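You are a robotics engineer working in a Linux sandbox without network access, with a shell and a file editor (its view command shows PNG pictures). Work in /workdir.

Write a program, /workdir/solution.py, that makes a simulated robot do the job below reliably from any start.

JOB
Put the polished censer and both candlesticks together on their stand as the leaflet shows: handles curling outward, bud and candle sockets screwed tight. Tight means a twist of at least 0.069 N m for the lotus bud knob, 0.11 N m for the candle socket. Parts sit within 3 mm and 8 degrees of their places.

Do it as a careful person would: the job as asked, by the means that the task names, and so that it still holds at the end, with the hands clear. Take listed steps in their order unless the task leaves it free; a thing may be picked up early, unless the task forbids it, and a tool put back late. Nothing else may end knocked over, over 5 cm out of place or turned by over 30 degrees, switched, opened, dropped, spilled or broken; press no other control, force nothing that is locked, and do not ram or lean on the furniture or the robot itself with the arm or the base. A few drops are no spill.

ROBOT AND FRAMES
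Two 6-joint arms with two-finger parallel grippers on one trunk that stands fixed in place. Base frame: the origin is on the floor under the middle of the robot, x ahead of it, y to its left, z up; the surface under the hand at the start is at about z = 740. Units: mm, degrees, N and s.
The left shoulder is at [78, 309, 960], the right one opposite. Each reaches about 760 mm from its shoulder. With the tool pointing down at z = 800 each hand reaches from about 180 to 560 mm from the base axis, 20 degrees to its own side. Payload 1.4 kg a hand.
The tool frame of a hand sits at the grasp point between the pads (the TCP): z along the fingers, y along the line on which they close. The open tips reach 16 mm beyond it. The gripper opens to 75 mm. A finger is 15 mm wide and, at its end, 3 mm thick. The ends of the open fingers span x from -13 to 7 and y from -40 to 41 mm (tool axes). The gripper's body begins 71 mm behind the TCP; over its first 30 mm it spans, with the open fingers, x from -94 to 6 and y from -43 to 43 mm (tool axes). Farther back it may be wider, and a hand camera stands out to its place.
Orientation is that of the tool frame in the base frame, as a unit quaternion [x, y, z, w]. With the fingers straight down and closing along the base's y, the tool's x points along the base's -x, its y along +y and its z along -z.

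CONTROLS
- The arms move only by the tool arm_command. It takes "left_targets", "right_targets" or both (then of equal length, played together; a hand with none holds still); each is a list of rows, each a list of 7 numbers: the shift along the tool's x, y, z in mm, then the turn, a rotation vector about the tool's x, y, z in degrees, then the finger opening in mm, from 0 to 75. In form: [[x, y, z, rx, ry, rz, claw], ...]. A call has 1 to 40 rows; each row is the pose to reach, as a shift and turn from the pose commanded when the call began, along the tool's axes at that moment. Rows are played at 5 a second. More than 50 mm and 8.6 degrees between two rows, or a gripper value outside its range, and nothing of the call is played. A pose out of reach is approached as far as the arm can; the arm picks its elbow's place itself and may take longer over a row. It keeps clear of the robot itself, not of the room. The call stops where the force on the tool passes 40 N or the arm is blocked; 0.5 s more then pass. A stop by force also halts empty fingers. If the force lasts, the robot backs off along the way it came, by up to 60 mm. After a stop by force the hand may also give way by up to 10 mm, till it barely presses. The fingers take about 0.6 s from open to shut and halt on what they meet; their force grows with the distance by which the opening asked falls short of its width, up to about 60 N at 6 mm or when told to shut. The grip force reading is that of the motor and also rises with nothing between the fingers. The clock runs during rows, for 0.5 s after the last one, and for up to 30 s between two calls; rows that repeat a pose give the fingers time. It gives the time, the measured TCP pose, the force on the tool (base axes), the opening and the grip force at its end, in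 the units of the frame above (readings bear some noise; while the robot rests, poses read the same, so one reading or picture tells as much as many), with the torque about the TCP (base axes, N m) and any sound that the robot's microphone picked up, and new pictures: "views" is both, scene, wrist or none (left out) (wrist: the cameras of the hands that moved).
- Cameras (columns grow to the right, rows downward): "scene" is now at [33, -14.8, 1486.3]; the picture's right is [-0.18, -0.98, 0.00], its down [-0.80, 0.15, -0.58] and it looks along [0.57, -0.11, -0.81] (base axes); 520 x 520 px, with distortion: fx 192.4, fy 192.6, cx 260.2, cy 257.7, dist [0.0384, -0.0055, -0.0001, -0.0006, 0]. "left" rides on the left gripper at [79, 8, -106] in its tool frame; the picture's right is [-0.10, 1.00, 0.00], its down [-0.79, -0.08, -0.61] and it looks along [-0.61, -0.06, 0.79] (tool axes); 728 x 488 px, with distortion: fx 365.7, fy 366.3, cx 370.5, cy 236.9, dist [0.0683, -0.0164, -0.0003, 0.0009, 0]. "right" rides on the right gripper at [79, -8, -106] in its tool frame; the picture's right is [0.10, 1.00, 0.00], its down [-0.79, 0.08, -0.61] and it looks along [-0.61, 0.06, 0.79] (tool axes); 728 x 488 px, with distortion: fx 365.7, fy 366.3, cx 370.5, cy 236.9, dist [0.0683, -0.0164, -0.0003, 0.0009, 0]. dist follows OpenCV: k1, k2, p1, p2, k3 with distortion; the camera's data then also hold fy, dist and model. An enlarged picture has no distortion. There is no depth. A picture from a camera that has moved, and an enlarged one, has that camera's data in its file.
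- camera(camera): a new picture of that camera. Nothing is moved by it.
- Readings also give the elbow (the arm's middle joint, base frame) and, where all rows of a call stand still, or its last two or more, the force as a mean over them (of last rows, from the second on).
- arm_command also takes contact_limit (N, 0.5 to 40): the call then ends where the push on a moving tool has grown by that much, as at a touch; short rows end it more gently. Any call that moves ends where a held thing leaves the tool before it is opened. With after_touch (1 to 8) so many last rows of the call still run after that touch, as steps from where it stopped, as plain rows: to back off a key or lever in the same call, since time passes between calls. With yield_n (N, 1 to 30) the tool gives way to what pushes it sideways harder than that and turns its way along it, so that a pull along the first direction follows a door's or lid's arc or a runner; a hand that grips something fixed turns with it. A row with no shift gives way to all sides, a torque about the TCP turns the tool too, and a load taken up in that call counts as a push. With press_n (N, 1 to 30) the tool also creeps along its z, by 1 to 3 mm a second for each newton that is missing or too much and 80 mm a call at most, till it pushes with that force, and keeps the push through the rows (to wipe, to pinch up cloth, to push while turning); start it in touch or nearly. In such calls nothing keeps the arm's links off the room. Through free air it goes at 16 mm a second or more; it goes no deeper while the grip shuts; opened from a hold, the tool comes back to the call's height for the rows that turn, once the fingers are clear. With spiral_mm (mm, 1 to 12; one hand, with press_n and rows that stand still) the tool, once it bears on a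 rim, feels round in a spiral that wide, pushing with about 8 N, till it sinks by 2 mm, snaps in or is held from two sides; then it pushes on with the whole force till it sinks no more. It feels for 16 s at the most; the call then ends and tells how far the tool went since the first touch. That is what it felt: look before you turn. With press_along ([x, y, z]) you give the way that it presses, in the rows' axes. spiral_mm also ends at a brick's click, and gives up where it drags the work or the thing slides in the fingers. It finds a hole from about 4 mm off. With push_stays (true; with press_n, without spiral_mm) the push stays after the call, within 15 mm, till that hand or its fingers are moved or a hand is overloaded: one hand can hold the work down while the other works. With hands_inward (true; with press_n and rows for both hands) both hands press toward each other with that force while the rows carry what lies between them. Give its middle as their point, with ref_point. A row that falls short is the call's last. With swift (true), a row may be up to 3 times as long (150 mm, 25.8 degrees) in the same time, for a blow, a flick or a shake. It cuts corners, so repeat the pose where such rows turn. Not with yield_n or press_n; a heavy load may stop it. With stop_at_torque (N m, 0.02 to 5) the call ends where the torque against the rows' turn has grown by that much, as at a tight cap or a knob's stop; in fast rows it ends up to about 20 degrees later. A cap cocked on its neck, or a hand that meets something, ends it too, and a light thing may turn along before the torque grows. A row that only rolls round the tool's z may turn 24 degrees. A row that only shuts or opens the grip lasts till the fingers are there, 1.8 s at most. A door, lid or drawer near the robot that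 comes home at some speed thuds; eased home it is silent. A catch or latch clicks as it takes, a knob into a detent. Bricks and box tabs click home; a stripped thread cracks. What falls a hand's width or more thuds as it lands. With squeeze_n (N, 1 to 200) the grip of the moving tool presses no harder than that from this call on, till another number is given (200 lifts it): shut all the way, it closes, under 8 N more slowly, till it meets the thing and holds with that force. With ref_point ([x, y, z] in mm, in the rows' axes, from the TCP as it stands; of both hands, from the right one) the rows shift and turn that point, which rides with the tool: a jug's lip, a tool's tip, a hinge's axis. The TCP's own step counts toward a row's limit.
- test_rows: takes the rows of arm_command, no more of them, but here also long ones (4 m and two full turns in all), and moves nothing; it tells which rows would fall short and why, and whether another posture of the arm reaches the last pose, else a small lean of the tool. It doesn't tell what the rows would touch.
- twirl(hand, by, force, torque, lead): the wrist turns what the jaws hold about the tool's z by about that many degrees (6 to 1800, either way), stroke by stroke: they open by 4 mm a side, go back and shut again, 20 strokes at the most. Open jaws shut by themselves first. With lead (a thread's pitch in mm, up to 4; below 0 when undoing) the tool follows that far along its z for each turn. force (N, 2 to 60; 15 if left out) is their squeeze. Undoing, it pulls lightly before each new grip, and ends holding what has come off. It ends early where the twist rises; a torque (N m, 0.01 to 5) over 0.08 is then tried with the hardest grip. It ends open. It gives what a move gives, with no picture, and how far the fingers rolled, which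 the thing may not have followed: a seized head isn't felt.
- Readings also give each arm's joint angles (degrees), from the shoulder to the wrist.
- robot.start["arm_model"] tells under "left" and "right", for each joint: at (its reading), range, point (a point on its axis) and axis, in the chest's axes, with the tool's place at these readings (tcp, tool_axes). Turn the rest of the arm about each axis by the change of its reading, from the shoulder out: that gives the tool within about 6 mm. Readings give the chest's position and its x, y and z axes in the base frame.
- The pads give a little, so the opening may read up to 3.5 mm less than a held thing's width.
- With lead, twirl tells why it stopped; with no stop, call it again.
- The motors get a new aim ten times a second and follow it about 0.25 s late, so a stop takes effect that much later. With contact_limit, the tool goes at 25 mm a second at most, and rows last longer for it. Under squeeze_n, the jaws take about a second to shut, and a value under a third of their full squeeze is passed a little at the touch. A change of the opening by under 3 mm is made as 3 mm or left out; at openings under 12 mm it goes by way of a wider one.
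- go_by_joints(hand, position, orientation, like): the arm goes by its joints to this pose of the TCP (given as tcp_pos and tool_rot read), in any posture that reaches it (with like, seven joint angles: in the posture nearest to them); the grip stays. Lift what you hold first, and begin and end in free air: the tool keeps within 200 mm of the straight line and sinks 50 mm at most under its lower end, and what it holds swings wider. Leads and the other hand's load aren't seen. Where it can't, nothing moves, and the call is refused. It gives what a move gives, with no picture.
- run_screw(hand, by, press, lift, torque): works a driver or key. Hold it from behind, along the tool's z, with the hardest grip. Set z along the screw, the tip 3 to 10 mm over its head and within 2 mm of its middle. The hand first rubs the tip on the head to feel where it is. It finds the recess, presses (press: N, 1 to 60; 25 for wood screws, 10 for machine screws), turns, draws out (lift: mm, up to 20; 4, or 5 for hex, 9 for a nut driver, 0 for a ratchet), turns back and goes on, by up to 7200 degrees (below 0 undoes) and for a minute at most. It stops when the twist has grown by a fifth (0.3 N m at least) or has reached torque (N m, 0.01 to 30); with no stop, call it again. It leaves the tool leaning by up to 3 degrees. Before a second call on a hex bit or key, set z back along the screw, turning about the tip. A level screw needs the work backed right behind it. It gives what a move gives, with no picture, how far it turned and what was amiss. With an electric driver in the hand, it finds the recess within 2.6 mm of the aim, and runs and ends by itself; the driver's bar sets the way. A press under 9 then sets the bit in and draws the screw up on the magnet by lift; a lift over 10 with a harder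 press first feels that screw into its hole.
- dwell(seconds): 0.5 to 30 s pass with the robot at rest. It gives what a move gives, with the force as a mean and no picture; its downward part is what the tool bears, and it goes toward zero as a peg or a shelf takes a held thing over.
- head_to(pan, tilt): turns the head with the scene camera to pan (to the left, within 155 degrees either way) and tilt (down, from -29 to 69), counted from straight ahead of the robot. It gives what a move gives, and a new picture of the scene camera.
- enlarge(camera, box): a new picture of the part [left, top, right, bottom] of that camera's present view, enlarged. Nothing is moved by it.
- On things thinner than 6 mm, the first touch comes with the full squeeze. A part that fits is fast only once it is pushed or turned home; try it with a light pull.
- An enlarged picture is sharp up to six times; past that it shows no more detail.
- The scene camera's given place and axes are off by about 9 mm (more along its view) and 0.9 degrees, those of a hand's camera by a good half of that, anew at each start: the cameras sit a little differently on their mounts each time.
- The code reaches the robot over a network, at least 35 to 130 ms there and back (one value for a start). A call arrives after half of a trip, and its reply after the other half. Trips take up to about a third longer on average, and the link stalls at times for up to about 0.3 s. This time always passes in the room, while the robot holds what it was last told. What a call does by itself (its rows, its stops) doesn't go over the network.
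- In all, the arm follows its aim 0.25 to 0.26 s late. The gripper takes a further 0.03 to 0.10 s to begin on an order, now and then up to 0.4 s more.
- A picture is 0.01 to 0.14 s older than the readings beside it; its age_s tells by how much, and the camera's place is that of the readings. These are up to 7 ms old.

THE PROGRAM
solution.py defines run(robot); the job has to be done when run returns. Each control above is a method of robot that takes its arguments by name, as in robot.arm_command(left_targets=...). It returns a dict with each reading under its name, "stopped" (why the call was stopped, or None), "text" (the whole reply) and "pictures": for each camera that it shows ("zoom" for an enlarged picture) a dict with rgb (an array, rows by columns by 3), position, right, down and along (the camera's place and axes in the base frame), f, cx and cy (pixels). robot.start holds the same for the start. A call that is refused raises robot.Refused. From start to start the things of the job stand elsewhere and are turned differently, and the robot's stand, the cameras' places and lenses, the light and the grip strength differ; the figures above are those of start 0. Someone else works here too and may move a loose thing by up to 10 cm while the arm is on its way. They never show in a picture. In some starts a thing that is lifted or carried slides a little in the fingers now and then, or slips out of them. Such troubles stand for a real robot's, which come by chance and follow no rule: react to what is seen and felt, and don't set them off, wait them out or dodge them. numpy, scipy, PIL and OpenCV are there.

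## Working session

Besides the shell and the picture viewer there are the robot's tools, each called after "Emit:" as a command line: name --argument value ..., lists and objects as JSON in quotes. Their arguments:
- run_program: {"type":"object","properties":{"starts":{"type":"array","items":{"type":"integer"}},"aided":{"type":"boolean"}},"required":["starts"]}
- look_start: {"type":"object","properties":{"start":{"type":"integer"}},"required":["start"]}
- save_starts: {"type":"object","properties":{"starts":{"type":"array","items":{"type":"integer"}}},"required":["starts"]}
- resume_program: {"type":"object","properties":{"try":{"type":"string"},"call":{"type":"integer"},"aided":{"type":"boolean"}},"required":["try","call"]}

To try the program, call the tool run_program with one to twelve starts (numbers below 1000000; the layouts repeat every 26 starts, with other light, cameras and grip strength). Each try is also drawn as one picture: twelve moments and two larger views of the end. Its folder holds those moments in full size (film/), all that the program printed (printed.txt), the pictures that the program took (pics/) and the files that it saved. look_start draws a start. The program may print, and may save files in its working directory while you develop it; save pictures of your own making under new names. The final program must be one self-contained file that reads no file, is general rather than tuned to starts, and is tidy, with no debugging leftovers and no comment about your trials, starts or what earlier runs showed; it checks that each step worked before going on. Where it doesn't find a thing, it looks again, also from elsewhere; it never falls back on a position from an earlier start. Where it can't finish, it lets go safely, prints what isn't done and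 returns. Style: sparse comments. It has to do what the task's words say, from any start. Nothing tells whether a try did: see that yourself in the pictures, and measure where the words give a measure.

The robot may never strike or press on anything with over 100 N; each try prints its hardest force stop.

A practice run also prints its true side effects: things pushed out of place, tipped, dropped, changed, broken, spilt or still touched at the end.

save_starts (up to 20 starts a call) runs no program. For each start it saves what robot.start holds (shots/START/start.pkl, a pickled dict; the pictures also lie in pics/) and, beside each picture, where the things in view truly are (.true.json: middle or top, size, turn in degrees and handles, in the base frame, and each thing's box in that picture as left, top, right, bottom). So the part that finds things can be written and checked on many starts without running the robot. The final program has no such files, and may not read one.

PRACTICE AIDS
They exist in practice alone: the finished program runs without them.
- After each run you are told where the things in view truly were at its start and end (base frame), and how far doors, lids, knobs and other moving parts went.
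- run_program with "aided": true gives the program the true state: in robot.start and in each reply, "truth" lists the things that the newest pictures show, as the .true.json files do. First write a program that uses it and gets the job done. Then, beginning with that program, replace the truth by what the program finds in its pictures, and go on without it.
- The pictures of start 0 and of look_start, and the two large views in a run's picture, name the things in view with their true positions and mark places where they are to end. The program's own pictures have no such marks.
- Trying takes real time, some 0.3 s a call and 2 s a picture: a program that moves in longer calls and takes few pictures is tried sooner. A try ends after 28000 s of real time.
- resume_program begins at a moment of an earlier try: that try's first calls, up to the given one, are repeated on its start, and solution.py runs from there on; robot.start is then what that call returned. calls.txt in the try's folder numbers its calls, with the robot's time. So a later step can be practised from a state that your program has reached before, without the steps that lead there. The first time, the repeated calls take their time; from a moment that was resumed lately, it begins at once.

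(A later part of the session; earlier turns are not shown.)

Emit:
run_program --starts '[9,14,11,12]' --aided true

```text
start 9: the program ran to its end; ended at 414 s after 305 calls; force stops 0; side effects: none; picture: runs/033_start9/film.png
truly, at the start (base frame, mm): altar stand middle [406.0, 67.0, 752.0], turned -80.0 degrees; censer plinth middle [584.0, 146.0, 751.0], turned 170.0 degrees; censer bowl middle [325.0, -369.0, 774.0], turned 82.0 degrees; censer lid middle [417.0, -223.0, 758.0], turned -113.0 degrees; censer handle middle [549.0, 364.0, 779.0], turned -1.0 degrees; candlestick foot middle [309.0, 387.0, 794.0], turned -98.0 degrees; candlestick stem middle [408.0, 423.0, 767.0], turned 60.0 degrees; wax dish middle [407.0, 345.0, 746.0], turned -121.0 degrees; censer handle middle [548.0, 308.0, 779.0], turned -1.0 degrees; candlestick foot middle [508.0, -301.0, 794.0], turned -130.0 degrees; candlestick stem middle [681.0, -209.0, 767.0], turned -177.0 degrees; wax dish middle [585.0, -142.0, 746.0], turned -176.0 degrees; lotus bud knob middle [570.0, 63.0, 750.0], turned 43.0 degrees; candle socket middle [288.0, 170.0, 751.0], turned 17.0 degrees; candle socket middle [273.0, -95.0, 751.0], turned -135.0 degrees; handle block middle [539.0, 337.0, 751.0], turned -91.0 degrees
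truly, at the end (base frame, mm): altar stand middle [406.0, 67.0, 752.0], turned -80.0 degrees; censer plinth middle [407.0, 67.0, 769.0], turned 100.0 degrees; censer bowl middle [407.0, 67.0, 807.0], turned 100.0 degrees; censer lid middle [407.0, 67.0, 854.0], turned -91.0 degrees; censer handle middle [549.0, 364.0, 779.0], turned -1.0 degrees; candlestick foot middle [309.0, 387.0, 794.0], turned -98.0 degrees; candlestick stem middle [408.0, 423.0, 767.0], turned 60.0 degrees; wax dish middle [407.0, 345.0, 746.0], turned -121.0 degrees; censer handle middle [548.0, 308.0, 779.0], turned -1.0 degrees; candlestick foot middle [508.0, -301.0, 794.0], turned -130.0 degrees; candlestick stem middle [681.0, -209.0, 767.0], turned -177.0 degrees; wax dish middle [585.0, -142.0, 746.0], turned -176.0 degrees; lotus bud knob middle [407.0, 67.0, 883.0], turned 106.0 degrees; candle socket middle [288.0, 170.0, 751.0], turned 17.0 degrees; candle socket middle [273.0, -95.0, 751.0], turned -135.0 degrees
the bud is not where it was
no bud is within reach
no bud is within reach
no bud is within reach
no bud is within reach
no bud is within reach

start 14: the program ran to its end; ended at 410 s after 323 calls; force stops 0; side effects: none; picture: runs/033_start14/film.png
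truly, at the start (base frame, mm): altar stand middle [435.0, 0.0, 752.0], turned -90.0 degrees; censer plinth middle [315.0, 187.0, 751.0], turned -118.0 degrees; censer bowl middle [319.0, -317.0, 774.0], turned 103.0 degrees; censer lid middle [309.0, -20.0, 758.0], turned 90.0 degrees; censer handle middle [476.0, 372.0, 779.0], turned 3.0 degrees; candlestick foot middle [568.0, 75.0, 794.0], turned -42.0 degrees; candlestick stem middle [343.0, 403.0, 767.0], turned -77.0 degrees; wax dish middle [583.0, 345.0, 746.0], turned -66.0 degrees; censer handle middle [479.0, 316.0, 779.0], turned 3.0 degrees; candlestick foot middle [492.0, -247.0, 794.0], turned -56.0 degrees; candlestick stem middle [534.0, -65.0, 767.0], turned -85.0 degrees; wax dish middle [569.0, -147.0, 746.0], turned -91.0 degrees; lotus bud knob middle [426.0, -342.0, 750.0], turned -39.0 degrees; candle socket middle [393.0, 245.0, 751.0], turned 142.0 degrees; candle socket middle [688.0, -282.0, 751.0], turned -168.0 degrees; handle block middle [468.0, 344.0, 751.0], turned -87.0 degrees
truly, at the end (base frame, mm): altar stand middle [435.0, 0.0, 752.0], turned -90.0 degrees; censer plinth middle [435.0, 0.0, 769.0], turned -90.0 degrees; censer bowl middle [435.0, 0.0, 807.0], turned 91.0 degrees; censer lid middle [435.0, 1.0, 854.0], turned 60.0 degrees; censer handle middle [476.0, 372.0, 779.0], turned 3.0 degrees; candlestick foot middle [568.0, 75.0, 794.0], turned -42.0 degrees; candlestick stem middle [343.0, 403.0, 767.0], turned -77.0 degrees; wax dish middle [583.0, 345.0, 746.0], turned -66.0 degrees; censer handle middle [479.0, 316.0, 779.0], turned 3.0 degrees; candlestick foot middle [492.0, -247.0, 794.0], turned -56.0 degrees; candlestick stem middle [534.0, -65.0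, 767.0], turned -85.0 degrees; wax dish middle [569.0, -147.0, 746.0], turned -91.0 degrees; lotus bud knob middle [450.0, -514.0, 750.0], turned -128.0 degrees; candle socket middle [393.0, 245.0, 751.0], turned 142.0 degrees; candle socket middle [688.0, -282.0, 751.0], turned -168.0 degrees; handle block middle [468.0, 344.0, 751.0], turned -87.0 degrees
the bud is not where it was
the bud is not where it was
the bud is not where it was
the bud is not where it was
the bud is not where it was
the bud is not where it was

start 11: the program ran to its end; ended at 665 s after 450 calls; force stops 0; side effects: none; picture: runs/033_start11/film.png
truly, at the start (base frame, mm): altar stand middle [424.0, -4.0, 752.0], turned -90.0 degrees; censer plinth middle [298.0, 46.0, 751.0], turned -74.0 degrees; censer bowl middle [661.0, -346.0, 774.0], turned 177.0 degrees; censer lid middle [296.0, -101.0, 758.0], turned 25.0 degrees; censer handle middle [521.0, 380.0, 779.0], turned -35.0 degrees; candlestick foot middle [308.0, 172.0, 794.0], turned 26.0 degrees; candlestick stem middle [561.0, 117.0, 767.0], turned -23.0 degrees; wax dish middle [499.0, 228.0, 746.0], turned 24.0 degrees; censer handle middle [490.0, 334.0, 779.0], turned -35.0 degrees; candlestick foot middle [587.0, -69.0, 794.0], turned 146.0 degrees; candlestick stem middle [396.0, -374.0, 767.0], turned 135.0 degrees; wax dish middle [515.0, -352.0, 746.0], turned 144.0 degrees; lotus bud knob middle [522.0, 0.0, 750.0], turned 161.0 degrees; candle socket middle [647.0, 295.0, 751.0], turned -127.0 degrees; candle socket middle [426.0, -218.0, 751.0], turned -37.0 degrees; handle block middle [497.0, 362.0, 751.0], turned -125.0 degrees
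truly, at the end (base frame, mm): altar stand middle [407.0, 31.0, 752.0], turned -107.0 degrees; censer plinth middle [406.0, 31.0, 769.0], turned -107.0 degrees; censer bowl middle [406.0, 31.0, 807.0], turned -108.0 degrees; censer lid middle [407.0, 32.0, 854.0], turned 19.0 degrees; censer handle middle [521.0, 380.0, 779.0], turned -35.0 degrees; candlestick foot middle [308.0, 172.0, 794.0], turned 26.0 degrees; candlestick stem middle [561.0, 117.0, 767.0], turned -23.0 degrees; wax dish middle [499.0, 228.0, 746.0], turned 24.0 degrees; censer handle middle [490.0, 334.0, 779.0], turned -35.0 degrees; candlestick foot middle [587.0, -69.0, 794.0], turned 146.0 degrees; candlestick stem middle [396.0, -373.0, 767.0], turned 133.0 degrees; wax dish middle [515.0, -352.0, 746.0], turned 144.0 degrees; lotus bud knob middle [407.0, 32.0, 880.0], turned -20.0 degrees; candle socket middle [647.0, 295.0, 751.0], turned -127.0 degrees; candle socket middle [426.0, -218.0, 751.0], turned -37.0 degrees; handle block middle [497.0, 362.0, 751.0], turned -125.0 degrees
the bud has left the fingers
the right arm stopped: stopped in row 10 (right hand): the held thing left the tool; the commanded pose is now the measured one
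the bud is not where it was
no bud is within reach
no bud is within reach
no bud is within reach

start 12: the program ran to its end; ended at 794 s after 497 calls; force stops 0; side effects: none; picture: runs/033_start12/film.png
truly, at the start (base frame, mm): altar stand middle [526.0, 2.0, 752.0], turned 179.0 degrees; censer plinth middle [652.0, -147.0, 751.0], turned -55.0 degrees; censer bowl middle [492.0, -532.0, 774.0], turned 5.0 degrees; censer lid middle [355.0, 132.0, 758.0], turned -160.0 degrees; censer handle middle [538.0, 325.0, 779.0], turned -5.0 degrees; candlestick foot middle [450.0, -126.0, 794.0], turned -43.0 degrees; candlestick stem middle [559.0, 164.0, 767.0], turned -21.0 degrees; wax dish middle [414.0, 239.0, 746.0], turned 18.0 degrees; censer handle middle [533.0, 269.0, 779.0], turned -5.0 degrees; candlestick foot middle [764.0, -292.0, 794.0], turned -78.0 degrees; candlestick stem middle [340.0, -284.0, 767.0], turned 154.0 degrees; wax dish middle [439.0, -415.0, 746.0], turned -68.0 degrees; lotus bud knob middle [546.0, -280.0, 750.0], turned 39.0 degrees; candle socket middle [370.0, 366.0, 751.0], turned -9.0 degrees; candle socket middle [529.0, -159.0, 751.0], turned -53.0 degrees; handle block middle [526.0, 298.0, 751.0], turned -95.0 degrees
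truly, at the end (base frame, mm): altar stand middle [379.0, 134.0, 752.0], turned -96.0 degrees; censer plinth middle [379.0, 133.0, 769.0], turned -96.0 degrees; censer bowl middle [379.0, 133.0, 807.0], turned 83.0 degrees; censer lid middle [379.0, 135.0, 854.0], turned 148.0 degrees; censer handle middle [505.0, 516.0, 747.0], turned 31.0 degrees; candlestick foot middle [450.0, -126.0, 794.0], turned -43.0 degrees; candlestick stem middle [559.0, 164.0, 767.0], turned -21.0 degrees; wax dish middle [509.0, 415.0, 746.0], turned 34.0 degrees; censer handle middle [373.0, 80.0, 843.0], turned -96.0 degrees; candlestick foot middle [764.0, -292.0, 794.0], turned -78.0 degrees; candlestick stem middle [340.0, -284.0, 767.0], turned 154.0 degrees; wax dish middle [439.0, -415.0, 746.0], turned -68.0 degrees; lotus bud knob middle [379.0, 135.0, 879.0], turned -46.0 degrees; candle socket middle [370.0, 366.0, 751.0], turned -9.0 degrees; candle socket middle [529.0, -159.0, 751.0], turned -53.0 degrees
the handle cannot be put there as it is held
no handle is within reach
no handle is within reach
no handle is within reach
no handle is within reach
no handle is within reach
```

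```bash
cd /workdir/runs && for s in 9 14; do echo "== $s"; grep -v " look \| held " 033_start$s/log.txt | cut -c1-230 | tail -n +24 | head -50; done
```

```text
== 9
[114 163s] seated [ 0.66 -0.38 -0.46 -0.16 -0.16  0.12]
[118 167s] DONE bowl 0.64 [388.01  74.45 807.96] [([406.0, 68.0, 807.0], 100.0, 0)]
[118 167s] STATE bowl
[118 167s] bring lid right 0.29 [ 399.7  -217.28  758.26] False
[126 180s] picked lid [-0.19 -0.    0.38  0.22  0.21 -0.09] 54.20 56
[132 188s] over [-0.82 -0.51  5.12  0.1   0.11  0.12]
[134 190s] over [ 0.25  0.71  5.61  0.42 -0.05 -0.05]
[149 208s] over [ 1.43  1.92  5.76  0.81 -0.48  0.17]
[160 222s] trimmed [ 0.    0.65  0.    0.04 -0.09  0.  ]
[163 226s] entry [-0.62 -1.23 -5.62 -0.54  0.26  0.11]
[164 226s] entry [ 0.   -0.99 -4.86  0.06 -0.29  0.43]
[167 230s] seated [ 0.22 -0.24  0.88 -0.    0.02 -0.15]
[171 234s] DONE lid 0.63 [388.36  74.11 854.59] [([407.0, 69.0, 854.0], -87.0, 0)]
[171 234s] STATE lid
[171 234s] bring bud left 16.53 [552.94  69.01 750.16] True
[184 262s] picked bud [ 0.73 -1.54  1.19  0.23 -0.16  0.01] 30.40 30.50
[192 274s] set down [-2.28  0.08  0.74  0.14  0.94  0.02] 3 16.30 [277.62 283.21 750.  ]
[195 279s] bring bud right 10.98 [267.53 270.11 750.  ] True
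[208 307s] picked bud [-1.16  0.75 -0.03  0.03 -0.03  0.11] 19.50 20.00
[214 321s] set down [-5.83 -2.37 -2.26 -0.78  1.48  0.31] 1 9.06 [ 300. -120.  740.]
[217 325s] bring bud left 0.13 [ 294.48 -122.75  755.25] False
[226 345s] picked bud [-0.34  1.46 -0.83  0.38  0.11 -0.28] 19.50 20.00
[232 353s] over [ 1.47 -0.54  6.16  0.08  0.4  -0.43]
[237 360s] trimmed [ 0.    0.95  0.   -0.05 -0.01  0.  ]
[238 361s] entry [-1.54 -0.52 -3.91  0.82  1.73 -0.74]
[239 361s] entry [-0.98  1.48 -3.47  0.95  2.13 -0.36]
[245 381s] twist 1 0.34 0.13 [-3.4, 1.3, 16.6] [-3.1 -1.5 -4.7  0.5  1.2  0.5] [ 0.7   0.45 -0.28  0.71  0.68  1.46]
[250 386s] TROUBLE the bud is not where it was
[260 394s] survey gone [('bud', np.float64(0.0), np.float64(0.0))] new [] missing ['bud']
[260 394s] TROUBLE no bud is within reach
[269 398s] survey gone [] new [] missing ['bud']
[269 398s] TROUBLE no bud is within reach
[278 402s] survey gone [] new [] missing ['bud']
[278 402s] TROUBLE no bud is within reach
[287 406s] survey gone [] new [] missing ['bud']
[287 406s] TROUBLE no bud is within reach
[296 409s] survey gone [] new [] missing ['bud']
[296 409s] TROUBLE no bud is within reach
[305 413s] survey gone [] new [] missing ['bud']
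[305 413s] STATE bud
[305 413s] GAVE UP bud
== 14
[140 186s] trimmed [ 0.    0.47  0.    0.12 -0.04  0.  ]
[141 187s] entry [-0.2  -0.68 -3.61 -0.19  1.01 -0.41]
[142 187s] entry [-0.68  1.05 -1.89 -0.2   1.09 -0.09]
[145 191s] over [ 1.41  0.85  4.92  0.31 -0.34 -0.13]
[156 203s] over [ 1.84  0.64  5.22  0.15 -0.37 -0.23]
[165 214s] trimmed [0.   0.68 0.   0.03 0.09 0.  ]
[166 216s] entry [-2.05 -0.71 -5.73 -0.31  0.83 -0.18]
[167 216s] entry [-1.01 -0.56 -4.6  -0.28  0.85 -0.42]
[170 220s] seated [ 0.03  0.63 -1.01  0.24 -0.06  0.07]
[174 224s] DONE bowl 0.66 [458.79   3.02 808.15] [([435.0, 0.0, 807.0], 91.0, 0)]
[174 224s] STATE bowl
[174 224s] bring lid right 0.05 [332.18 -16.62 758.23] False
[185 238s] picked lid [-0.25 -0.64 -1.43 -0.13  0.58 -0.09] 54.80 56
[191 246s] over [ 0.9  -0.39  6.69 -0.32  0.44  0.22]
[198 254s] over [0.82 1.17 7.29 0.07 0.48 0.13]
[205 262s] trimmed [ 0.    0.97  0.   -0.02 -0.07  0.  ]
[206 264s] entry [-0.35 -0.6  -3.26 -0.44  1.58  0.01]
[207 264s] entry [-0.65  0.73 -2.49 -0.04  0.76  0.47]
[210 268s] seated [ 0.25  1.65 -0.11  0.01  0.22  0.23]
[214 273s] DONE lid 0.62 [459.54   3.68 854.88] [([435.0, 1.0, 854.0], 60.0, 0)]
[214 273s] STATE lid
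[214 273s] bring bud right 16.43 [ 451.57 -342.17  748.86] True
[222 289s] picked bud [ 0.73 -0.7   1.68 -0.07  0.36  0.27] 19.60 20.00
[230 299s] set down [-1.54  1.13  0.03  0.25  0.84  0.2 ] 3 16.10 [ 493.21 -517.62  750.  ]
[233 303s] bring bud right 10.86 [ 478.32 -508.81  750.  ] True
[237 312s] TROUBLE the bud is not where it was
[247 318s] survey gone [] new [] missing []
[247 318s] bring bud right 10.89 [ 476.73 -512.72  749.99] True
[249 328s] TROUBLE the bud is not where it was
[259 333s] survey gone [] new [] missing []
[259 333s] bring bud right 10.86 [ 476.87 -516.17  750.01] True
[261 342s] TROUBLE the bud is not where it was
[271 348s] survey gone [] new [] missing []
[271 348s] bring bud right 10.89 [ 476.54 -513.89  749.99] True
[285 370s] TROUBLE the bud is not where it was
[295 376s] survey gone [] new [] missing []
[295 376s] bring bud right 10.87 [ 477.54 -513.23  750.02] True
[299 387s] TROUBLE the bud is not where it was
[309 392s] survey gone [] new [] missing []
[309 392s] bring bud right 10.84 [ 475.41 -513.41  750.03] True
[313 404s] TROUBLE the bud is not where it was
[323 410s] survey gone [] new [] missing []
[323 410s] STATE bud
[323 410s] GAVE UP bud
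```

```bash
cd /workdir/runs && for s in 11 12; do echo "== $s"; grep -v " look \| held \|trimmed\|entry\| over " 033_start$s/log.txt | cut -c1-200 | head -90; done
```

```text
== 11
[13 9s] survey gone [] new ['leaf', 'bloc', 'stan', 'hand', 'hand', 'bowl', 'sock', 'foot', 'stem', 'dish', 'bud', 'dish', 'sock', 'stem', 'foot', 'plin', 'lid'] missing []
[22 29s] left [ 0.1   0.17 -0.14 -2.55  1.75 -3.3  -3.4  -0.44  1.31  0.1  -0.36  0.05  0.42 -0.25  0.51 -0.04  0.08  0.14]
[32 48s] right [ 0.45  0.64  0.27  1.78  1.19 -1.99 17.65 -9.87  3.42 -0.23 -0.37  0.11  0.55  0.23  0.4  -0.05  0.1  -0.21]
[32 48s] STATE cal
[32 48s] rehearse inf
[32 48s] bring lid right 5.02 [ 305.46 -109.84  758.32] True
[40 72s] picked lid [ 0.    0.41  0.72 -0.24  0.45 -0.25] 54.80 56
[46 82s] set down [-3.61  0.58 -0.67  0.54  0.85 -0.29] 0 5.01 [ 360. -480.  740.]
[49 86s] bring stand left 4.25 [435.58 -13.   752.52] True
[58 111s] picked stand [ 0.24 -0.58  1.13  0.22 -0.25  0.51] 51.30 52
[66 120s] set down [-4.42  0.78 -0.57  0.27  1.36 -0.14] 0 0.02 [420.  20. 740.]
[69 124s] bring plinth right 0.34 [308.09  37.28 751.12] False
[78 142s] picked plinth [-0.9  -0.5  -1.52 -0.85  0.21  0.24] 47.60 48
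[116 185s] seated [-0.17  1.36 -1.11  0.15 -0.02  0.05]
[120 189s] DONE plinth 0.66 [416.52  21.97 770.38] [([407.0, 31.0, 769.0], -107.0, 0)]
[120 189s] STATE plinth
[120 189s] bring bowl right 2.10 [ 671.8  -357.15  774.4 ] False
[130 202s] picked bowl [ 3.39  0.08  2.36 -0.2  -0.15  0.29] 52.80 54
[171 252s] seated [-0.32  0.6  -0.85  0.06 -0.18 -0.07]
[175 256s] DONE bowl 0.62 [416.06  22.93 809.18] [([406.0, 32.0, 807.0], -107.0, 0)]
[175 256s] STATE bowl
[175 256s] bring lid right 0.04 [ 356.17 -479.3   758.3 ] False
[183 270s] picked lid [ 0.23 -0.24 -0.61  0.55  0.36  0.01] 54.80 56
[211 305s] seated [-0.17 -0.22 -0.95 -0.23  0.15  0.06]
[215 309s] DONE lid 0.65 [416.02  21.6  855.69] [([405.0, 31.0, 854.0], 21.0, 0)]
[215 309s] STATE lid
[215 309s] bring bud right 17.02 [534.1   -9.03 750.21] True
[229 331s] picked bud [-2.09  1.16  0.17  0.6   0.34  0.48] 30.20 30.50
[235 344s] set down [-3.6  -0.2  -0.8  -0.03  0.78  0.05] 3 16.53 [ 523.21 -232.38  750.  ]
[238 348s] bring bud right 11.03 [ 506.25 -240.2   750.  ] True
[248 365s] picked bud [ 1.32 -0.69  1.03 -0.17 -0.16  0.05] 19.40 20.00
[254 378s] set down [-5.03  2.79 -1.67  0.78  1.18  0.28] 1 9.12 [ 330. -450.  740.]
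[257 382s] bring bud right 0.19 [ 324.99 -447.58  755.25] False
[266 394s] picked bud [ 0.41  0.4   0.47 -0.3   0.22 -0.25] 19.70 20.00
[270 398s] TROUBLE the bud has left the fingers
[283 406s] survey gone [] new ['bud'] missing []
[283 406s] bring bud right 0.19 [ 329.02 -451.95  755.25] False
[293 420s] picked bud [ 0.57  0.12  0.75  0.07  0.54 -0.29] 19.70 20.00
[310 434s] survey gone [] new ['bud'] missing []
[310 434s] bring bud right 11.50 [ 366.93 -455.04  750.  ] True
[319 451s] picked bud [-0.18 -0.55  0.3   0.14  0.27  0.59] 19.70 20.00
[325 462s] set down [-1.93  1.71 -2.72  0.43  0.62  0.42] 1 9.04 [ 330. -450.  740.]
[328 466s] bring bud right 0.19 [ 328.28 -448.9   755.25] False
[340 481s] picked bud [-0.61  0.43 -0.09  0.41  0.84 -0.09] 19.70 20.00
[366 526s] twist 1 0.28 0.08 [-4.2, -4.0, 16.0] [ 0.4 -2.9 -6.1 -0.8  0.3  0.5] [-0.19  1.09 -1.11  1.24  0.48  1.25]
[372 542s] twist 2 0.25 0.08 [-3.6, -4.8, 15.2] [ 0.4 -2.7 -5.2 -0.8  0.5  0.4] [-0.17  0.88 -0.53  0.79  0.54  1.14]
[378 559s] twist 3 0.29 0.11 [-2.3, -3.3, 17.1] [-0.7 -1.9 -4.7 -0.3  0.9  0.5] [-0.08  1.05 -0.73  0.88  1.02  1.36]
[384 576s] twist 4 0.24 0.11 [-4.3, -4.2, 15.9] [-0.8 -1.9 -6.5 -0.7  1.   0.4] [-0.17  0.6  -0.31  0.71  0.88  1.13]
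[390 593s] twist 5 0.24 0.08 [-4.1, -4.0, 16.5] [ 0.8 -2.  -5.6 -1.   0.2  0.5] [-0.31  0.72 -0.34  0.78  0.34  1.14]
[396 610s] twist 6 0.26 0.08 [-4.3, -3.5, 16.1] [-0.8 -2.2 -5.5 -0.6  0.7  0.4] [-0.2   1.06 -0.92  1.01  0.75  1.15]
[402 626s] twist 7 0.24 0.12 [-3.3, -4.7, 17.0] [-0.1 -2.2 -5.2 -0.8  0.4  0.4] [-0.26  1.02 -0.78  0.93  0.54  1.05]
[408 643s] twist 8 0.29 0.10 [-2.0, -1.2, 16.7] [ 1.9 -2.1 -6.3 -1.  -0.1  0.7] [-0.29  0.73 -0.55  1.09  0.21  1.35]
[413 648s] TROUBLE the bud is not where it was
[423 656s] survey gone [('bud', np.float64(0.0), np.float64(0.0))] new [] missing ['bud']
[423 656s] TROUBLE no bud is within reach
[432 659s] survey gone [] new [] missing ['bud']
[432 659s] TROUBLE no bud is within reach
[441 662s] survey gone [] new [] missing ['bud']
[441 662s] TROUBLE no bud is within reach
[450 665s] survey gone [] new [] missing ['bud']
[450 665s] STATE bud
[450 665s] GAVE UP bud
== 12
[13 10s] survey gone [] new ['leaf', 'stan', 'bloc', 'hand', 'hand', 'foot', 'plin', 'stem', 'bowl', 'bud', 'sock', 'foot', 'dish', 'dish', 'sock', 'lid', 'stem'] missing []
[22 30s] left [ -0.37   0.24  -0.08  -2.69  -0.53  -3.59 -16.44   9.24   3.13   0.27  -0.39  -0.07   0.56  -0.36   0.37  -0.01   0.17   0.19]
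[32 49s] right [-0.1   0.13 -0.11 -0.2  -1.24  0.98 -6.59 -2.61  2.94 -0.04  0.2  -0.02  0.26  0.24  0.3   0.07  0.09 -0.17]
[32 49s] STATE cal
[32 49s] rehearse inf
[32 49s] bring lid left 5.02 [350.97 137.09 758.28] True
[43 80s] picked lid [ 0.39  0.26 -0.18  0.05  0.54  0.36] 54.60 56
[51 91s] set down [-1.15  0.74  4.13  0.12  0.6   0.02] 0 5.01 [450. 510. 740.]
[54 96s] bring dish left 5.02 [411.21 243.93 746.65] True
[63 115s] picked dish [-0.03 -0.1  -1.49  0.17  0.19  0.15] 53.90 56
[71 126s] set down [-2.48  1.92 -0.34 -0.08  0.96  0.3 ] 0 5.14 [510. 420. 740.]
[74 130s] bring stand left 8.18 [524.54   4.72 752.25] True
[83 151s] picked stand [ 0.55  0.08  0.93 -0.32  0.52  0.  ] 51.10 52
[91 164s] set down [-2.16  0.97  0.16  0.14  0.92 -0.02] 0 0.16 [380. 140. 740.]
[94 168s] bring plinth right 4.71 [ 648.75 -145.44  750.98] False
[110 194s] picked plinth [0.58 0.58 1.44 0.42 0.34 0.53] 65.40 66
[147 238s] seated [ 1.55 -0.08 -0.79 -0.18 -0.36  0.2 ]
[151 242s] DONE plinth 0.73 [374.51 138.57 769.66] [([379.0, 134.0, 769.0], -96.0, 0)]
[151 242s] STATE plinth
[151 242s] bring bowl right 0.88 [ 484.85 -529.08  774.38] False
[161 257s] picked bowl [ 0.99 -1.08  2.25  0.22  0.3   0.28] 53.00 54
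[194 298s] seated [-0.12 -1.12 -0.57 -0.08  0.15 -0.11]
[198 303s] DONE bowl 0.60 [375.05 138.31 808.35] [([379.0, 133.0, 807.0], 85.0, 0)]
[198 303s] STATE bowl
[198 303s] bring lid left 0.02 [448.31 508.55 758.32] False
[208 322s] picked lid [-0.37 -0.5  -0.38 -0.7   0.64 -0.02] 54.60 56
[229 349s] seated [ 0.12  0.09  0.78 -0.01  0.16 -0.1 ]
[233 353s] DONE lid 0.64 [375.73 138.61 854.76] [([379.0, 133.0, 854.0], -151.0, 0)]
[233 353s] STATE lid
[233 353s] bring bud right 13.19 [ 540.9  -278.    750.02] True
[245 375s] picked bud [-0.31 -0.93 -0.5   0.06  0.13  0.14] 19.80 20.00
[251 386s] set down [-3.33 -1.09 -1.21 -0.38  0.78 -0.2 ] 0 11.12 [ 330. -150.  740.]
[254 391s] bring bud left 0.60 [ 327.55 -151.77  755.25] False
[263 410s] picked bud [0.65 0.82 0.41 0.35 0.24 0.12] 19.80 20.00
[280 443s] twist 1 0.23 0.03 [-2.8, -0.3, 19.7] [-0.6  0.9 -2.4  0.7  1.1  0.5] [0.35 0.22 0.31 0.11 0.95 1.08]
[286 460s] twist 2 0.22 0.04 [-2.6, -0.3, 19.5] [-1.8 -0.1 -3.3  0.7  1.3  0.3] [0.51 0.16 0.19 0.22 0.86 0.98]
[292 476s] twist 3 0.26 0.08 [-2.9, 1.8, 18.4] [-0.9 -0.1 -3.   0.2  1.   0.6] [ 0.32  0.39 -0.13  0.51  0.67  1.11]
[298 492s] twist 4 0.24 0.07 [-4.3, -0.3, 19.9] [-2.5 -0.6 -2.3  0.   1.1  0.3] [ 0.4   0.69 -0.38  0.46  0.54  1.  ]
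[304 509s] twist 5 0.25 0.04 [-2.9, -1.2, 18.6] [-2.2  0.1 -2.9  0.5  1.2  0.4] [ 0.47  0.37 -0.02  0.28  0.81  1.08]
[310 525s] twist 6 0.17 0.04 [-2.6, -0.9, 19.0] [-1.6  1.4 -2.9  0.9  1.2  0.2] [0.39 0.2  0.26 0.02 1.   0.77]
[316 542s] twist 7 0.28 0.06 [-2.6, 0.2, 19.5] [-2.3  0.3 -3.2  0.7  1.1  0.5] [ 0.53  0.42 -0.13  0.38  0.93  1.19]
[322 558s] twist 8 0.27 0.06 [-3.0, 1.1, 17.6] [-0.6 -0.6 -3.1 -0.   1.   0.6] [ 0.28  0.36 -0.17  0.62  0.55  1.1 ]
[328 575s] twist 9 0.18 0.07 [-3.8, -0.5, 18.9] [-2.1 -0.3 -3.   0.3  1.3  0.2] [ 0.39  0.34 -0.02  0.28  0.61  0.78]
[334 592s] twist 10 0.29 0.08 [-3.2, 0.5, 18.3] [-1.1 -0.2 -3.   0.   1.   0.7] [ 0.26  0.48 -0.28  0.62  0.56  1.2 ]
[340 608s] twist 11 0.23 0.07 [-2.4, -1.2, 18.1] [-2.2 -0.5 -3.6  0.4  1.1  0.2] [ 0.51  0.38 -0.22  0.5   0.73  0.9 ]
[346 625s] twist 12 0.22 0.10 [-1.2, -1.1, 18.5] [-2.2  0.  -4.   0.4  1.2  0.3] [ 0.43  0.29 -0.18  0.49  0.73  0.88]
[352 642s] twist 13 0.24 0.10 [-3.4, -0.3, 18.8] [-1.7 -0.3 -3.   0.7  1.2  0.3] [0.55 0.17 0.25 0.17 0.89 1.07]
[358 659s] twist 14 0.48 0.28 [-2.9, -0.7, 17.4] [-2.5  2.3 -4.4  1.2  1.7  1.7] [0.37 0.1  0.11 0.4  1.17 2.24]
[363 665s] DONE bud 0.39 [374.89 138.67 879.46] [([379.0, 135.0, 879.0], -47.0, 0)]
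[363 665s] STATE bud
[363 665s] bring handle left 0.76 [530.9  273.75 778.92] False
[371 678s] picked handle [-0.44 -0.76 -0.34 -0.    0.18  0.01] 5.60 6
[419 738s] seated [-0.8  -0.35 -0.67  0.07  0.68 -0.18]
[423 742s] DONE handle 0.63 [368.26  85.69 843.62] [([538.0, 325.0, 779.0], -5.0, 0), ([373.0, 80.0, 843.0], -96.0, 0)]
[423 742s] bring handle left 1.83 [536.77 331.03 778.76] False
[432 757s] picked handle [-2.08 -0.12 -1.37 -0.48  0.53  0.  ] 5.30 6
[434 759s] TROUBLE the handle cannot be put there as it is held
[439 767s] set down [-1.42 -1.67 -0.68 -0.23  0.76 -0.2 ] 0 0.01 [472.94 505.93 740.  ]
[452 776s] survey gone [('handle', np.float64(0.17), np.float64(-0.18))] new [] missing ['handle']
[452 776s] TROUBLE no handle is within reach
[461 779s] survey gone [] new [] missing ['handle']
[461 779s] TROUBLE no handle is within reach
[470 783s] survey gone [] new [] missing ['handle']
[470 783s] TROUBLE no handle is within reach
[479 786s] survey gone [] new [] missing ['handle']
[479 786s] TROUBLE no handle is within reach
[488 790s] survey gone [] new [] missing ['handle']
[488 790s] TROUBLE no handle is within reach
[497 793s] survey gone [] new [] missing ['handle']
[497 793s] STATE handle
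[497 793s] GAVE UP handle
```

```bash
cd /workdir/runs; sed -n '/^\[233 /,/^\[262 /p' 033_start14/log.txt | cut -c1-200; sed -n '/^\[266 /,/^\[272 /p' 033_start11/log.txt | cut -c1-200;  sed -n '/^\[423 /,/^\[440 /p' 033_start12/log.txt | cut -c1-200; cat ../mont.py
```

```text
[233 303s] bring bud right 10.86 [ 478.32 -508.81  750.  ] True
[235 311s] look right True d [ 0.   0.2 -0.   0.  -0.   0. ] bud0.52/1.0
[237 312s] look right False d [-0. -0.  0. -0.  0. -0.] bud0.43/0.7
[237 312s] TROUBLE the bud is not where it was
[247 318s] survey gone [] new [] missing []
[247 318s] bring bud right 10.89 [ 476.73 -512.72  749.99] True
[249 328s] look right False d [-0. -0.  0. -0.  0. -0.] bud0.45/1.0
[249 328s] TROUBLE the bud is not where it was
[259 333s] survey gone [] new [] missing []
[259 333s] bring bud right 10.86 [ 476.87 -516.17  750.01] True
[261 342s] look right False d [-0. -0.  0. -0.  0. -0.] bud0.47/1.0
[261 342s] TROUBLE the bud is not where it was
[271 348s] survey gone [] new [] missing []
[271 348s] bring bud right 10.89 [ 476.54 -513.89  749.99] True
[273 357s] look right True d [ 0.  -0.  -0.3  0.   0.   0. ] bud0.49/1.0
[275 359s] look right True d [ 0.4  0.2  0.5 -0.  -0.   0. ] bud0.47/0.8
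[285 370s] look right False d [-0. -0. -0. -0. -0. -0.] bud0.47/0.6
[285 370s] TROUBLE the bud is not where it was
[295 376s] survey gone [] new [] missing []
[295 376s] bring bud right 10.87 [ 477.54 -513.23  750.02] True
[297 385s] look right True d [-0.  -0.  -0.2  0.   0.   0. ] bud0.47/1.0
[299 387s] look right False d [-0. -0.  0. -0. -0. -0.] bud0.44/0.8
[299 387s] TROUBLE the bud is not where it was
[309 392s] survey gone [] new [] missing []
[309 392s] bring bud right 10.84 [ 475.41 -513.41  750.03] True
[311 402s] look right True d [-0.  -0.  -0.2  0.   0.  -0. ] bud0.50/1.0
[313 404s] look right False d [-0. -0.  0. -0. -0. -0.] bud0.41/0.8
[313 404s] TROUBLE the bud is not where it was
[323 410s] survey gone [] new [] missing []
[323 410s] STATE bud
[323 410s] GAVE UP bud
[266 394s] picked bud [ 0.41  0.4   0.47 -0.3   0.22 -0.25] 19.70 20.00
[270 398s] look right True d [-0.3 -0.3 -0.3 -0.   0.  -0.1] dish0.64/0.7 stem0.76/0.8
[270 398s] TROUBLE the bud has left the fingers
[283 406s] survey gone [] new ['bud'] missing []
[283 406s] bring bud right 0.19 [ 329.02 -451.95  755.25] False
[285 411s] look right True d [ 0.  -0.   0.4  0.  -0.1 -0. ] dish0.65/0.7 stem0.79/0.8 bud0.49/1.0
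[287 413s] look right True d [0.2 0.5 0.1 0.  0.  0. ] dish0.58/0.8 stem0.77/0.8 bud0.58/1.0
[292 418s] look right True d [ 0.  -0.1 -0.1  0.   0.  -0. ] dish0.59/0.8 stem0.77/0.8 bud0.52/1.0
[293 420s] picked bud [ 0.57  0.12  0.75  0.07  0.54 -0.29] 19.70 20.00
[295 421s] look right True d [-0.4 -0.3 -0.5 -0.1  0.1 -0. ] dish0.65/0.8 stem0.75/0.8
[295 421s] held bud 0.70/1.0 seen 175 gap 19.7 d [ 0.6  -0.01 -1.7  -0.03  3.58 -0.01]
[297 425s] TROUBLE the right arm stopped: stopped in row 10 (right hand): the held thing left the tool; the commanded pose is now the measured one
[310 434s] survey gone [] new ['bud'] missing []
[310 434s] bring bud right 11.50 [ 366.93 -455.04  750.  ] True
[312 443s] look right True d [ 0.1 -0.6 -0.3 -0.1  0.2 -0.2] foot0.75/0.7 dish0.58/0.7 sock0.78/0.9 stem0.72/0.9 bud0.45/1.0
[314 445s] look right True d [ 0.  -0.4 -0.4 -0.1  0.  -0. ] foot0.75/0.8 stem0.60/0.7 dish0.69/0.9 sock0.80/0.9 stem0.82/1.0 bud0.38/0.8
[318 449s] look right True d [-0.2  0.3  0.3  0.   0.   0.1] foot0.75/0.8 stem0.55/0.7 dish0.65/0.9 sock0.85/0.8 stem0.81/1.0 bud0.40/0.6
[319 451s] picked bud [-0.18 -0.55  0.3   0.14  0.27  0.59] 19.70 20.00
[321 453s] look right True d [-0.3  0.2 -0.5 -0.1  0.1  0.1] foot0.77/0.8 stem0.64/0.7 sock0.82/0.9 stem0.73/0.9
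[321 453s] held bud 0.42/0.5 seen 147 gap 19.7 d [ 0.25 -0.12  0.09  0.06 -0.76  0.01]
[323 458s] look right True d [ 1.9 -0.4  0.  -0.3 -0.2 -0.2] stem0.75/0.6
[325 462s] set down [-1.93  1.71 -2.72  0.43  0.62  0.42] 1 9.04 [ 330. -450.  740.]
[328 466s] bring bud right 0.19 [ 328.28 -448.9   755.25] False
[330 470s] look right True d [-0.6 -0.9  0.4  0.1 -0.1  0. ] dish0.68/0.7 stem0.79/0.8 bud0.57/1.0
[332 472s] look right True d [ 0.  -0.3 -0.2 -0.   0.1 -0. ] dish0.61/0.9 stem0.77/0.8 bud0.53/1.0
[339 480s] look right True d [0.1 0.4 0.1 0.  0.  0.1] dish0.60/0.9 stem0.78/0.8 bud0.54/1.0
[340 481s] picked bud [-0.61  0.43 -0.09  0.41  0.84 -0.09] 19.70 20.00
[342 483s] look right True d [-0.4 -0.2 -0.7 -0.1  0.1 -0. ] dish0.65/0.8 stem0.75/0.8
[342 483s] held bud 0.68/1.0 seen 168 gap 19.7 d [-0.73  0.13  0.12  0.09 -1.68 -0.01]
[344 488s] look right True d [ 0.7 -0.1  0.7 -0.  -0.2 -0.1] bloc0.76/0.8 stan0.76/0.9 bowl0.58/0.5 foot0.74/0.7 stem0.69/0.9 dish0.66/0.7 foot0.73/0.7 plin0.47/0.9 lid0.65/0.5
[344 488s] held bud 0.65/1.0 seen 167 gap 19.7 d [-0.08  0.05  0.1   0.02 -0.45 -0.01]
[346 490s] look right True d [-0.1  0.1  0.   0.1  0.1 -0. ] bloc0.70/0.8 stan0.74/0.9 bowl0.59/0.4 foot0.74/0.7 stem0.67/1.0 dish0.62/0.5 foot0.73/0.7 plin0.53/0.7 lid0.67/0.4
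[346 490s] held bud 0.69/0.7 seen 166 gap 19.7 d [-0.02  0.01  0.07  0.02 -0.19 -0.01]
[346 490s] over [-0.02 -0.37  4.82  0.06 -0.03  0.49]
[358 505s] trimmed [ 0.    0.64  0.   -0.06  0.16  0.  ]
[359 507s] entry [-0.03 -0.12 -5.05 -0.19  0.8   0.34]
[360 507s] look right True d [-0.1  0.1  0.  -0.  -0.   0.1] bloc0.73/0.8 stan0.71/0.9 bowl0.63/0.3 foot0.75/0.7 stem0.74/0.8 foot0.72/0.7 plin0.52/0.7 lid0.68/0.4
[360 507s] held bud 0.63/0.7 seen 165 gap 19.7 d [-0.08 -0.    0.12  0.01 -0.41 -0.  ]
[360 507s] entry [ 0.16  0.02 -5.14  0.11  0.49  0.49]
[366 526s] twist 1 0.28 0.08 [-4.2, -4.0, 16.0] [ 0.4 -2.9 -6.1 -0.8  0.3  0.5] [-0.19  1.09 -1.11  1.24  0.48  1.25]
[372 542s] twist 2 0.25 0.08 [-3.6, -4.8, 15.2] [ 0.4 -2.7 -5.2 -0.8  0.5  0.4] [-0.17  0.88 -0.53  0.79  0.54  1.14]
[378 559s] twist 3 0.29 0.11 [-2.3, -3.3, 17.1] [-0.7 -1.9 -4.7 -0.3  0.9  0.5] [-0.08  1.05 -0.73  0.88  1.02  1.36]
[384 576s] twist 4 0.24 0.11 [-4.3, -4.2, 15.9] [-0.8 -1.9 -6.5 -0.7  1.   0.4] [-0.17  0.6  -0.31  0.71  0.88  1.13]
[390 593s] twist 5 0.24 0.08 [-4.1, -4.0, 16.5] [ 0.8 -2.  -5.6 -1.   0.2  0.5] [-0.31  0.72 -0.34  0.78  0.34  1.14]
[396 610s] twist 6 0.26 0.08 [-4.3, -3.5, 16.1] [-0.8 -2.2 -5.5 -0.6  0.7  0.4] [-0.2   1.06 -0.92  1.01  0.75  1.15]
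[402 626s] twist 7 0.24 0.12 [-3.3, -4.7, 17.0] [-0.1 -2.2 -5.2 -0.8  0.4  0.4] [-0.26  1.02 -0.78  0.93  0.54  1.05]
[408 643s] twist 8 0.29 0.10 [-2.0, -1.2, 16.7] [ 1.9 -2.1 -6.3 -1.  -0.1  0.7] [-0.29  0.73 -0.55  1.09  0.21  1.35]
[413 648s] look right True d [-0.2  2.1  0.4  0.1 -0.2  0.4] stan0.83/0.8 bowl0.61/0.4 foot0.73/0.9 stem0.73/0.9 dish0.66/0.7 dish0.82/0.7 sock0.74/1.0 stem0.75/1.0 plin0.57/0.6 lid0.63/0.4 bud0.32/0.
[413 648s] TROUBLE the bud is not where it was
[423 656s] survey gone [('bud', np.float64(0.0), np.float64(0.0))] new [] missing ['bud']
[423 656s] TROUBLE no bud is within reach
[432 659s] survey gone [] new [] missing ['bud']
[432 659s] TROUBLE no bud is within reach
[441 662s] survey gone [] new [] missing ['bud']
[441 662s] TROUBLE no bud is within reach
[450 665s] survey gone [] new [] missing ['bud']
[450 665s] STATE bud
[450 665s] GAVE UP bud
[423 742s] look left True d [-0.3 -0.2 -0.4  0.1  0.1 -0.1] stan0.81/0.9 hand0.63/0.9 bud0.39/0.2 sock0.63/0.8 foot0.65/1.0 lid0.78/0.7 stem0.67/1.0
[423 742s] DONE handle 0.63 [368.26  85.69 843.62] [([538.0, 325.0, 779.0], -5.0, 0), ([373.0, 80.0, 843.0], -96.0, 0)]
[423 742s] bring handle left 1.83 [536.77 331.03 778.76] False
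[425 748s] look left True d [ 0.7  0.1 -0.2  0.   0.1  0. ] bloc0.76/1.0 hand0.65/1.0 stem0.74/0.9 dish0.85/0.7
[427 751s] look left True d [ 0.   1.  -0.1  0.  -0.1  0.1] bloc0.66/1.0 hand0.60/1.0 stem0.80/1.0 dish0.83/0.6
[431 756s] look left True d [-0.2 -0.5  0.  -0.1  0.  -0.1] bloc0.67/1.0 hand0.63/1.0 stem0.81/1.0 dish0.83/0.6
[432 757s] picked handle [-2.08 -0.12 -1.37 -0.48  0.53  0.  ] 5.30 6
[434 759s] look left True d [-0.6  0.1 -0.6  0.   0.  -0. ] bloc0.68/1.0 stem0.78/1.0 dish0.84/0.7
[434 759s] held handle 0.75/0.9 seen 188 gap 5.3 d [ 1.01 -0.34 -0.3   0.58  2.18 -0.21]
[434 759s] TROUBLE the handle cannot be put there as it is held
[437 763s] look left True d [ 0.6 -1.1  0.1  0.1  0.  -0.1] bloc0.66/1.0 dish0.83/0.7
[439 767s] set down [-1.42 -1.67 -0.68 -0.23  0.76 -0.2 ] 0 0.01 [472.94 505.93 740.  ]
[452 776s] survey gone [('handle', np.float64(0.17), np.float64(-0.18))] new [] missing ['handle']
[452 776s] TROUBLE no handle is within reach
[461 779s] survey gone [] new [] missing ['handle']
[461 779s] TROUBLE no handle is within reach
[470 783s] survey gone [] new [] missing ['handle']
[470 783s] TROUBLE no handle is within reach
[479 786s] survey gone [] new [] missing ['handle']
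[479 786s] TROUBLE no handle is within reach
[488 790s] survey gone [] new [] missing ['handle']
[488 790s] TROUBLE no handle is within reach
[497 793s] survey gone [] new [] missing ['handle']
[497 793s] STATE handle
[497 793s] GAVE UP handle
import sys
from PIL import Image
def mont(files, out, cols=2, scale=1.0):
    ims=[Image.open(f).convert('RGB') for f in files]
    ims=[i.resize((int(i.width*scale),int(i.height*scale)),Image.LANCZOS) for i in ims]
    w=max(i.width for i in ims);h=max(i.height for i in ims)
    rows=(len(ims)+cols-1)//cols
    M=Image.new('RGB',(w*cols,h*rows))
    for k,i in enumerate(ims): M.paste(i,((k%cols)*w,(k//cols)*h))
    M.save(out)
if __name__=='__main__':
    mont(sys.argv[4:],sys.argv[1],int(sys.argv[2]),float(sys.argv[3]))
```

```bash
cd /workdir/runs && for s in 9 14 11 12; do ls -l --time-style=+%T 033_start$s/state_*.pkl | awk '{print $6,$7}' | sort | tr '\n' ' '; echo; done; python ../mont.py /tmp/m.png 2 1 033_start14/o0235.jpg 033_start14/o0249.jpg 033_start11/o0270.jpg 033_start12/o0363.jpg; tail -3 033_start12/calls.txt | cut -c1-200
```

```text
22:19:09 033_start9/state_cal.pkl 22:20:07 033_start9/state_plinth.pkl 22:21:55 033_start9/state_bowl.pkl 22:23:32 033_start9/state_lid.pkl 22:27:48 033_start9/state_bud.pkl 
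22:19:11 033_start14/state_cal.pkl 22:21:21 033_start14/state_plinth.pkl 22:23:15 033_start14/state_bowl.pkl 22:24:21 033_start14/state_lid.pkl 22:27:28 033_start14/state_bud.pkl 
22:19:13 033_start11/state_cal.pkl 22:22:30 033_start11/state_plinth.pkl 22:24:05 033_start11/state_bowl.pkl 22:25:18 033_start11/state_lid.pkl 22:32:29 033_start11/state_bud.pkl 
22:19:13 033_start12/state_cal.pkl 22:23:27 033_start12/state_plinth.pkl 22:24:49 033_start12/state_bowl.pkl 22:26:00 033_start12/state_lid.pkl 22:32:23 033_start12/state_bud.pkl 22:35:09 033_start12/state_handle.pkl 
495 793.6 s enlarge
496 793.7 s enlarge
497 793.8 s enlarge
```

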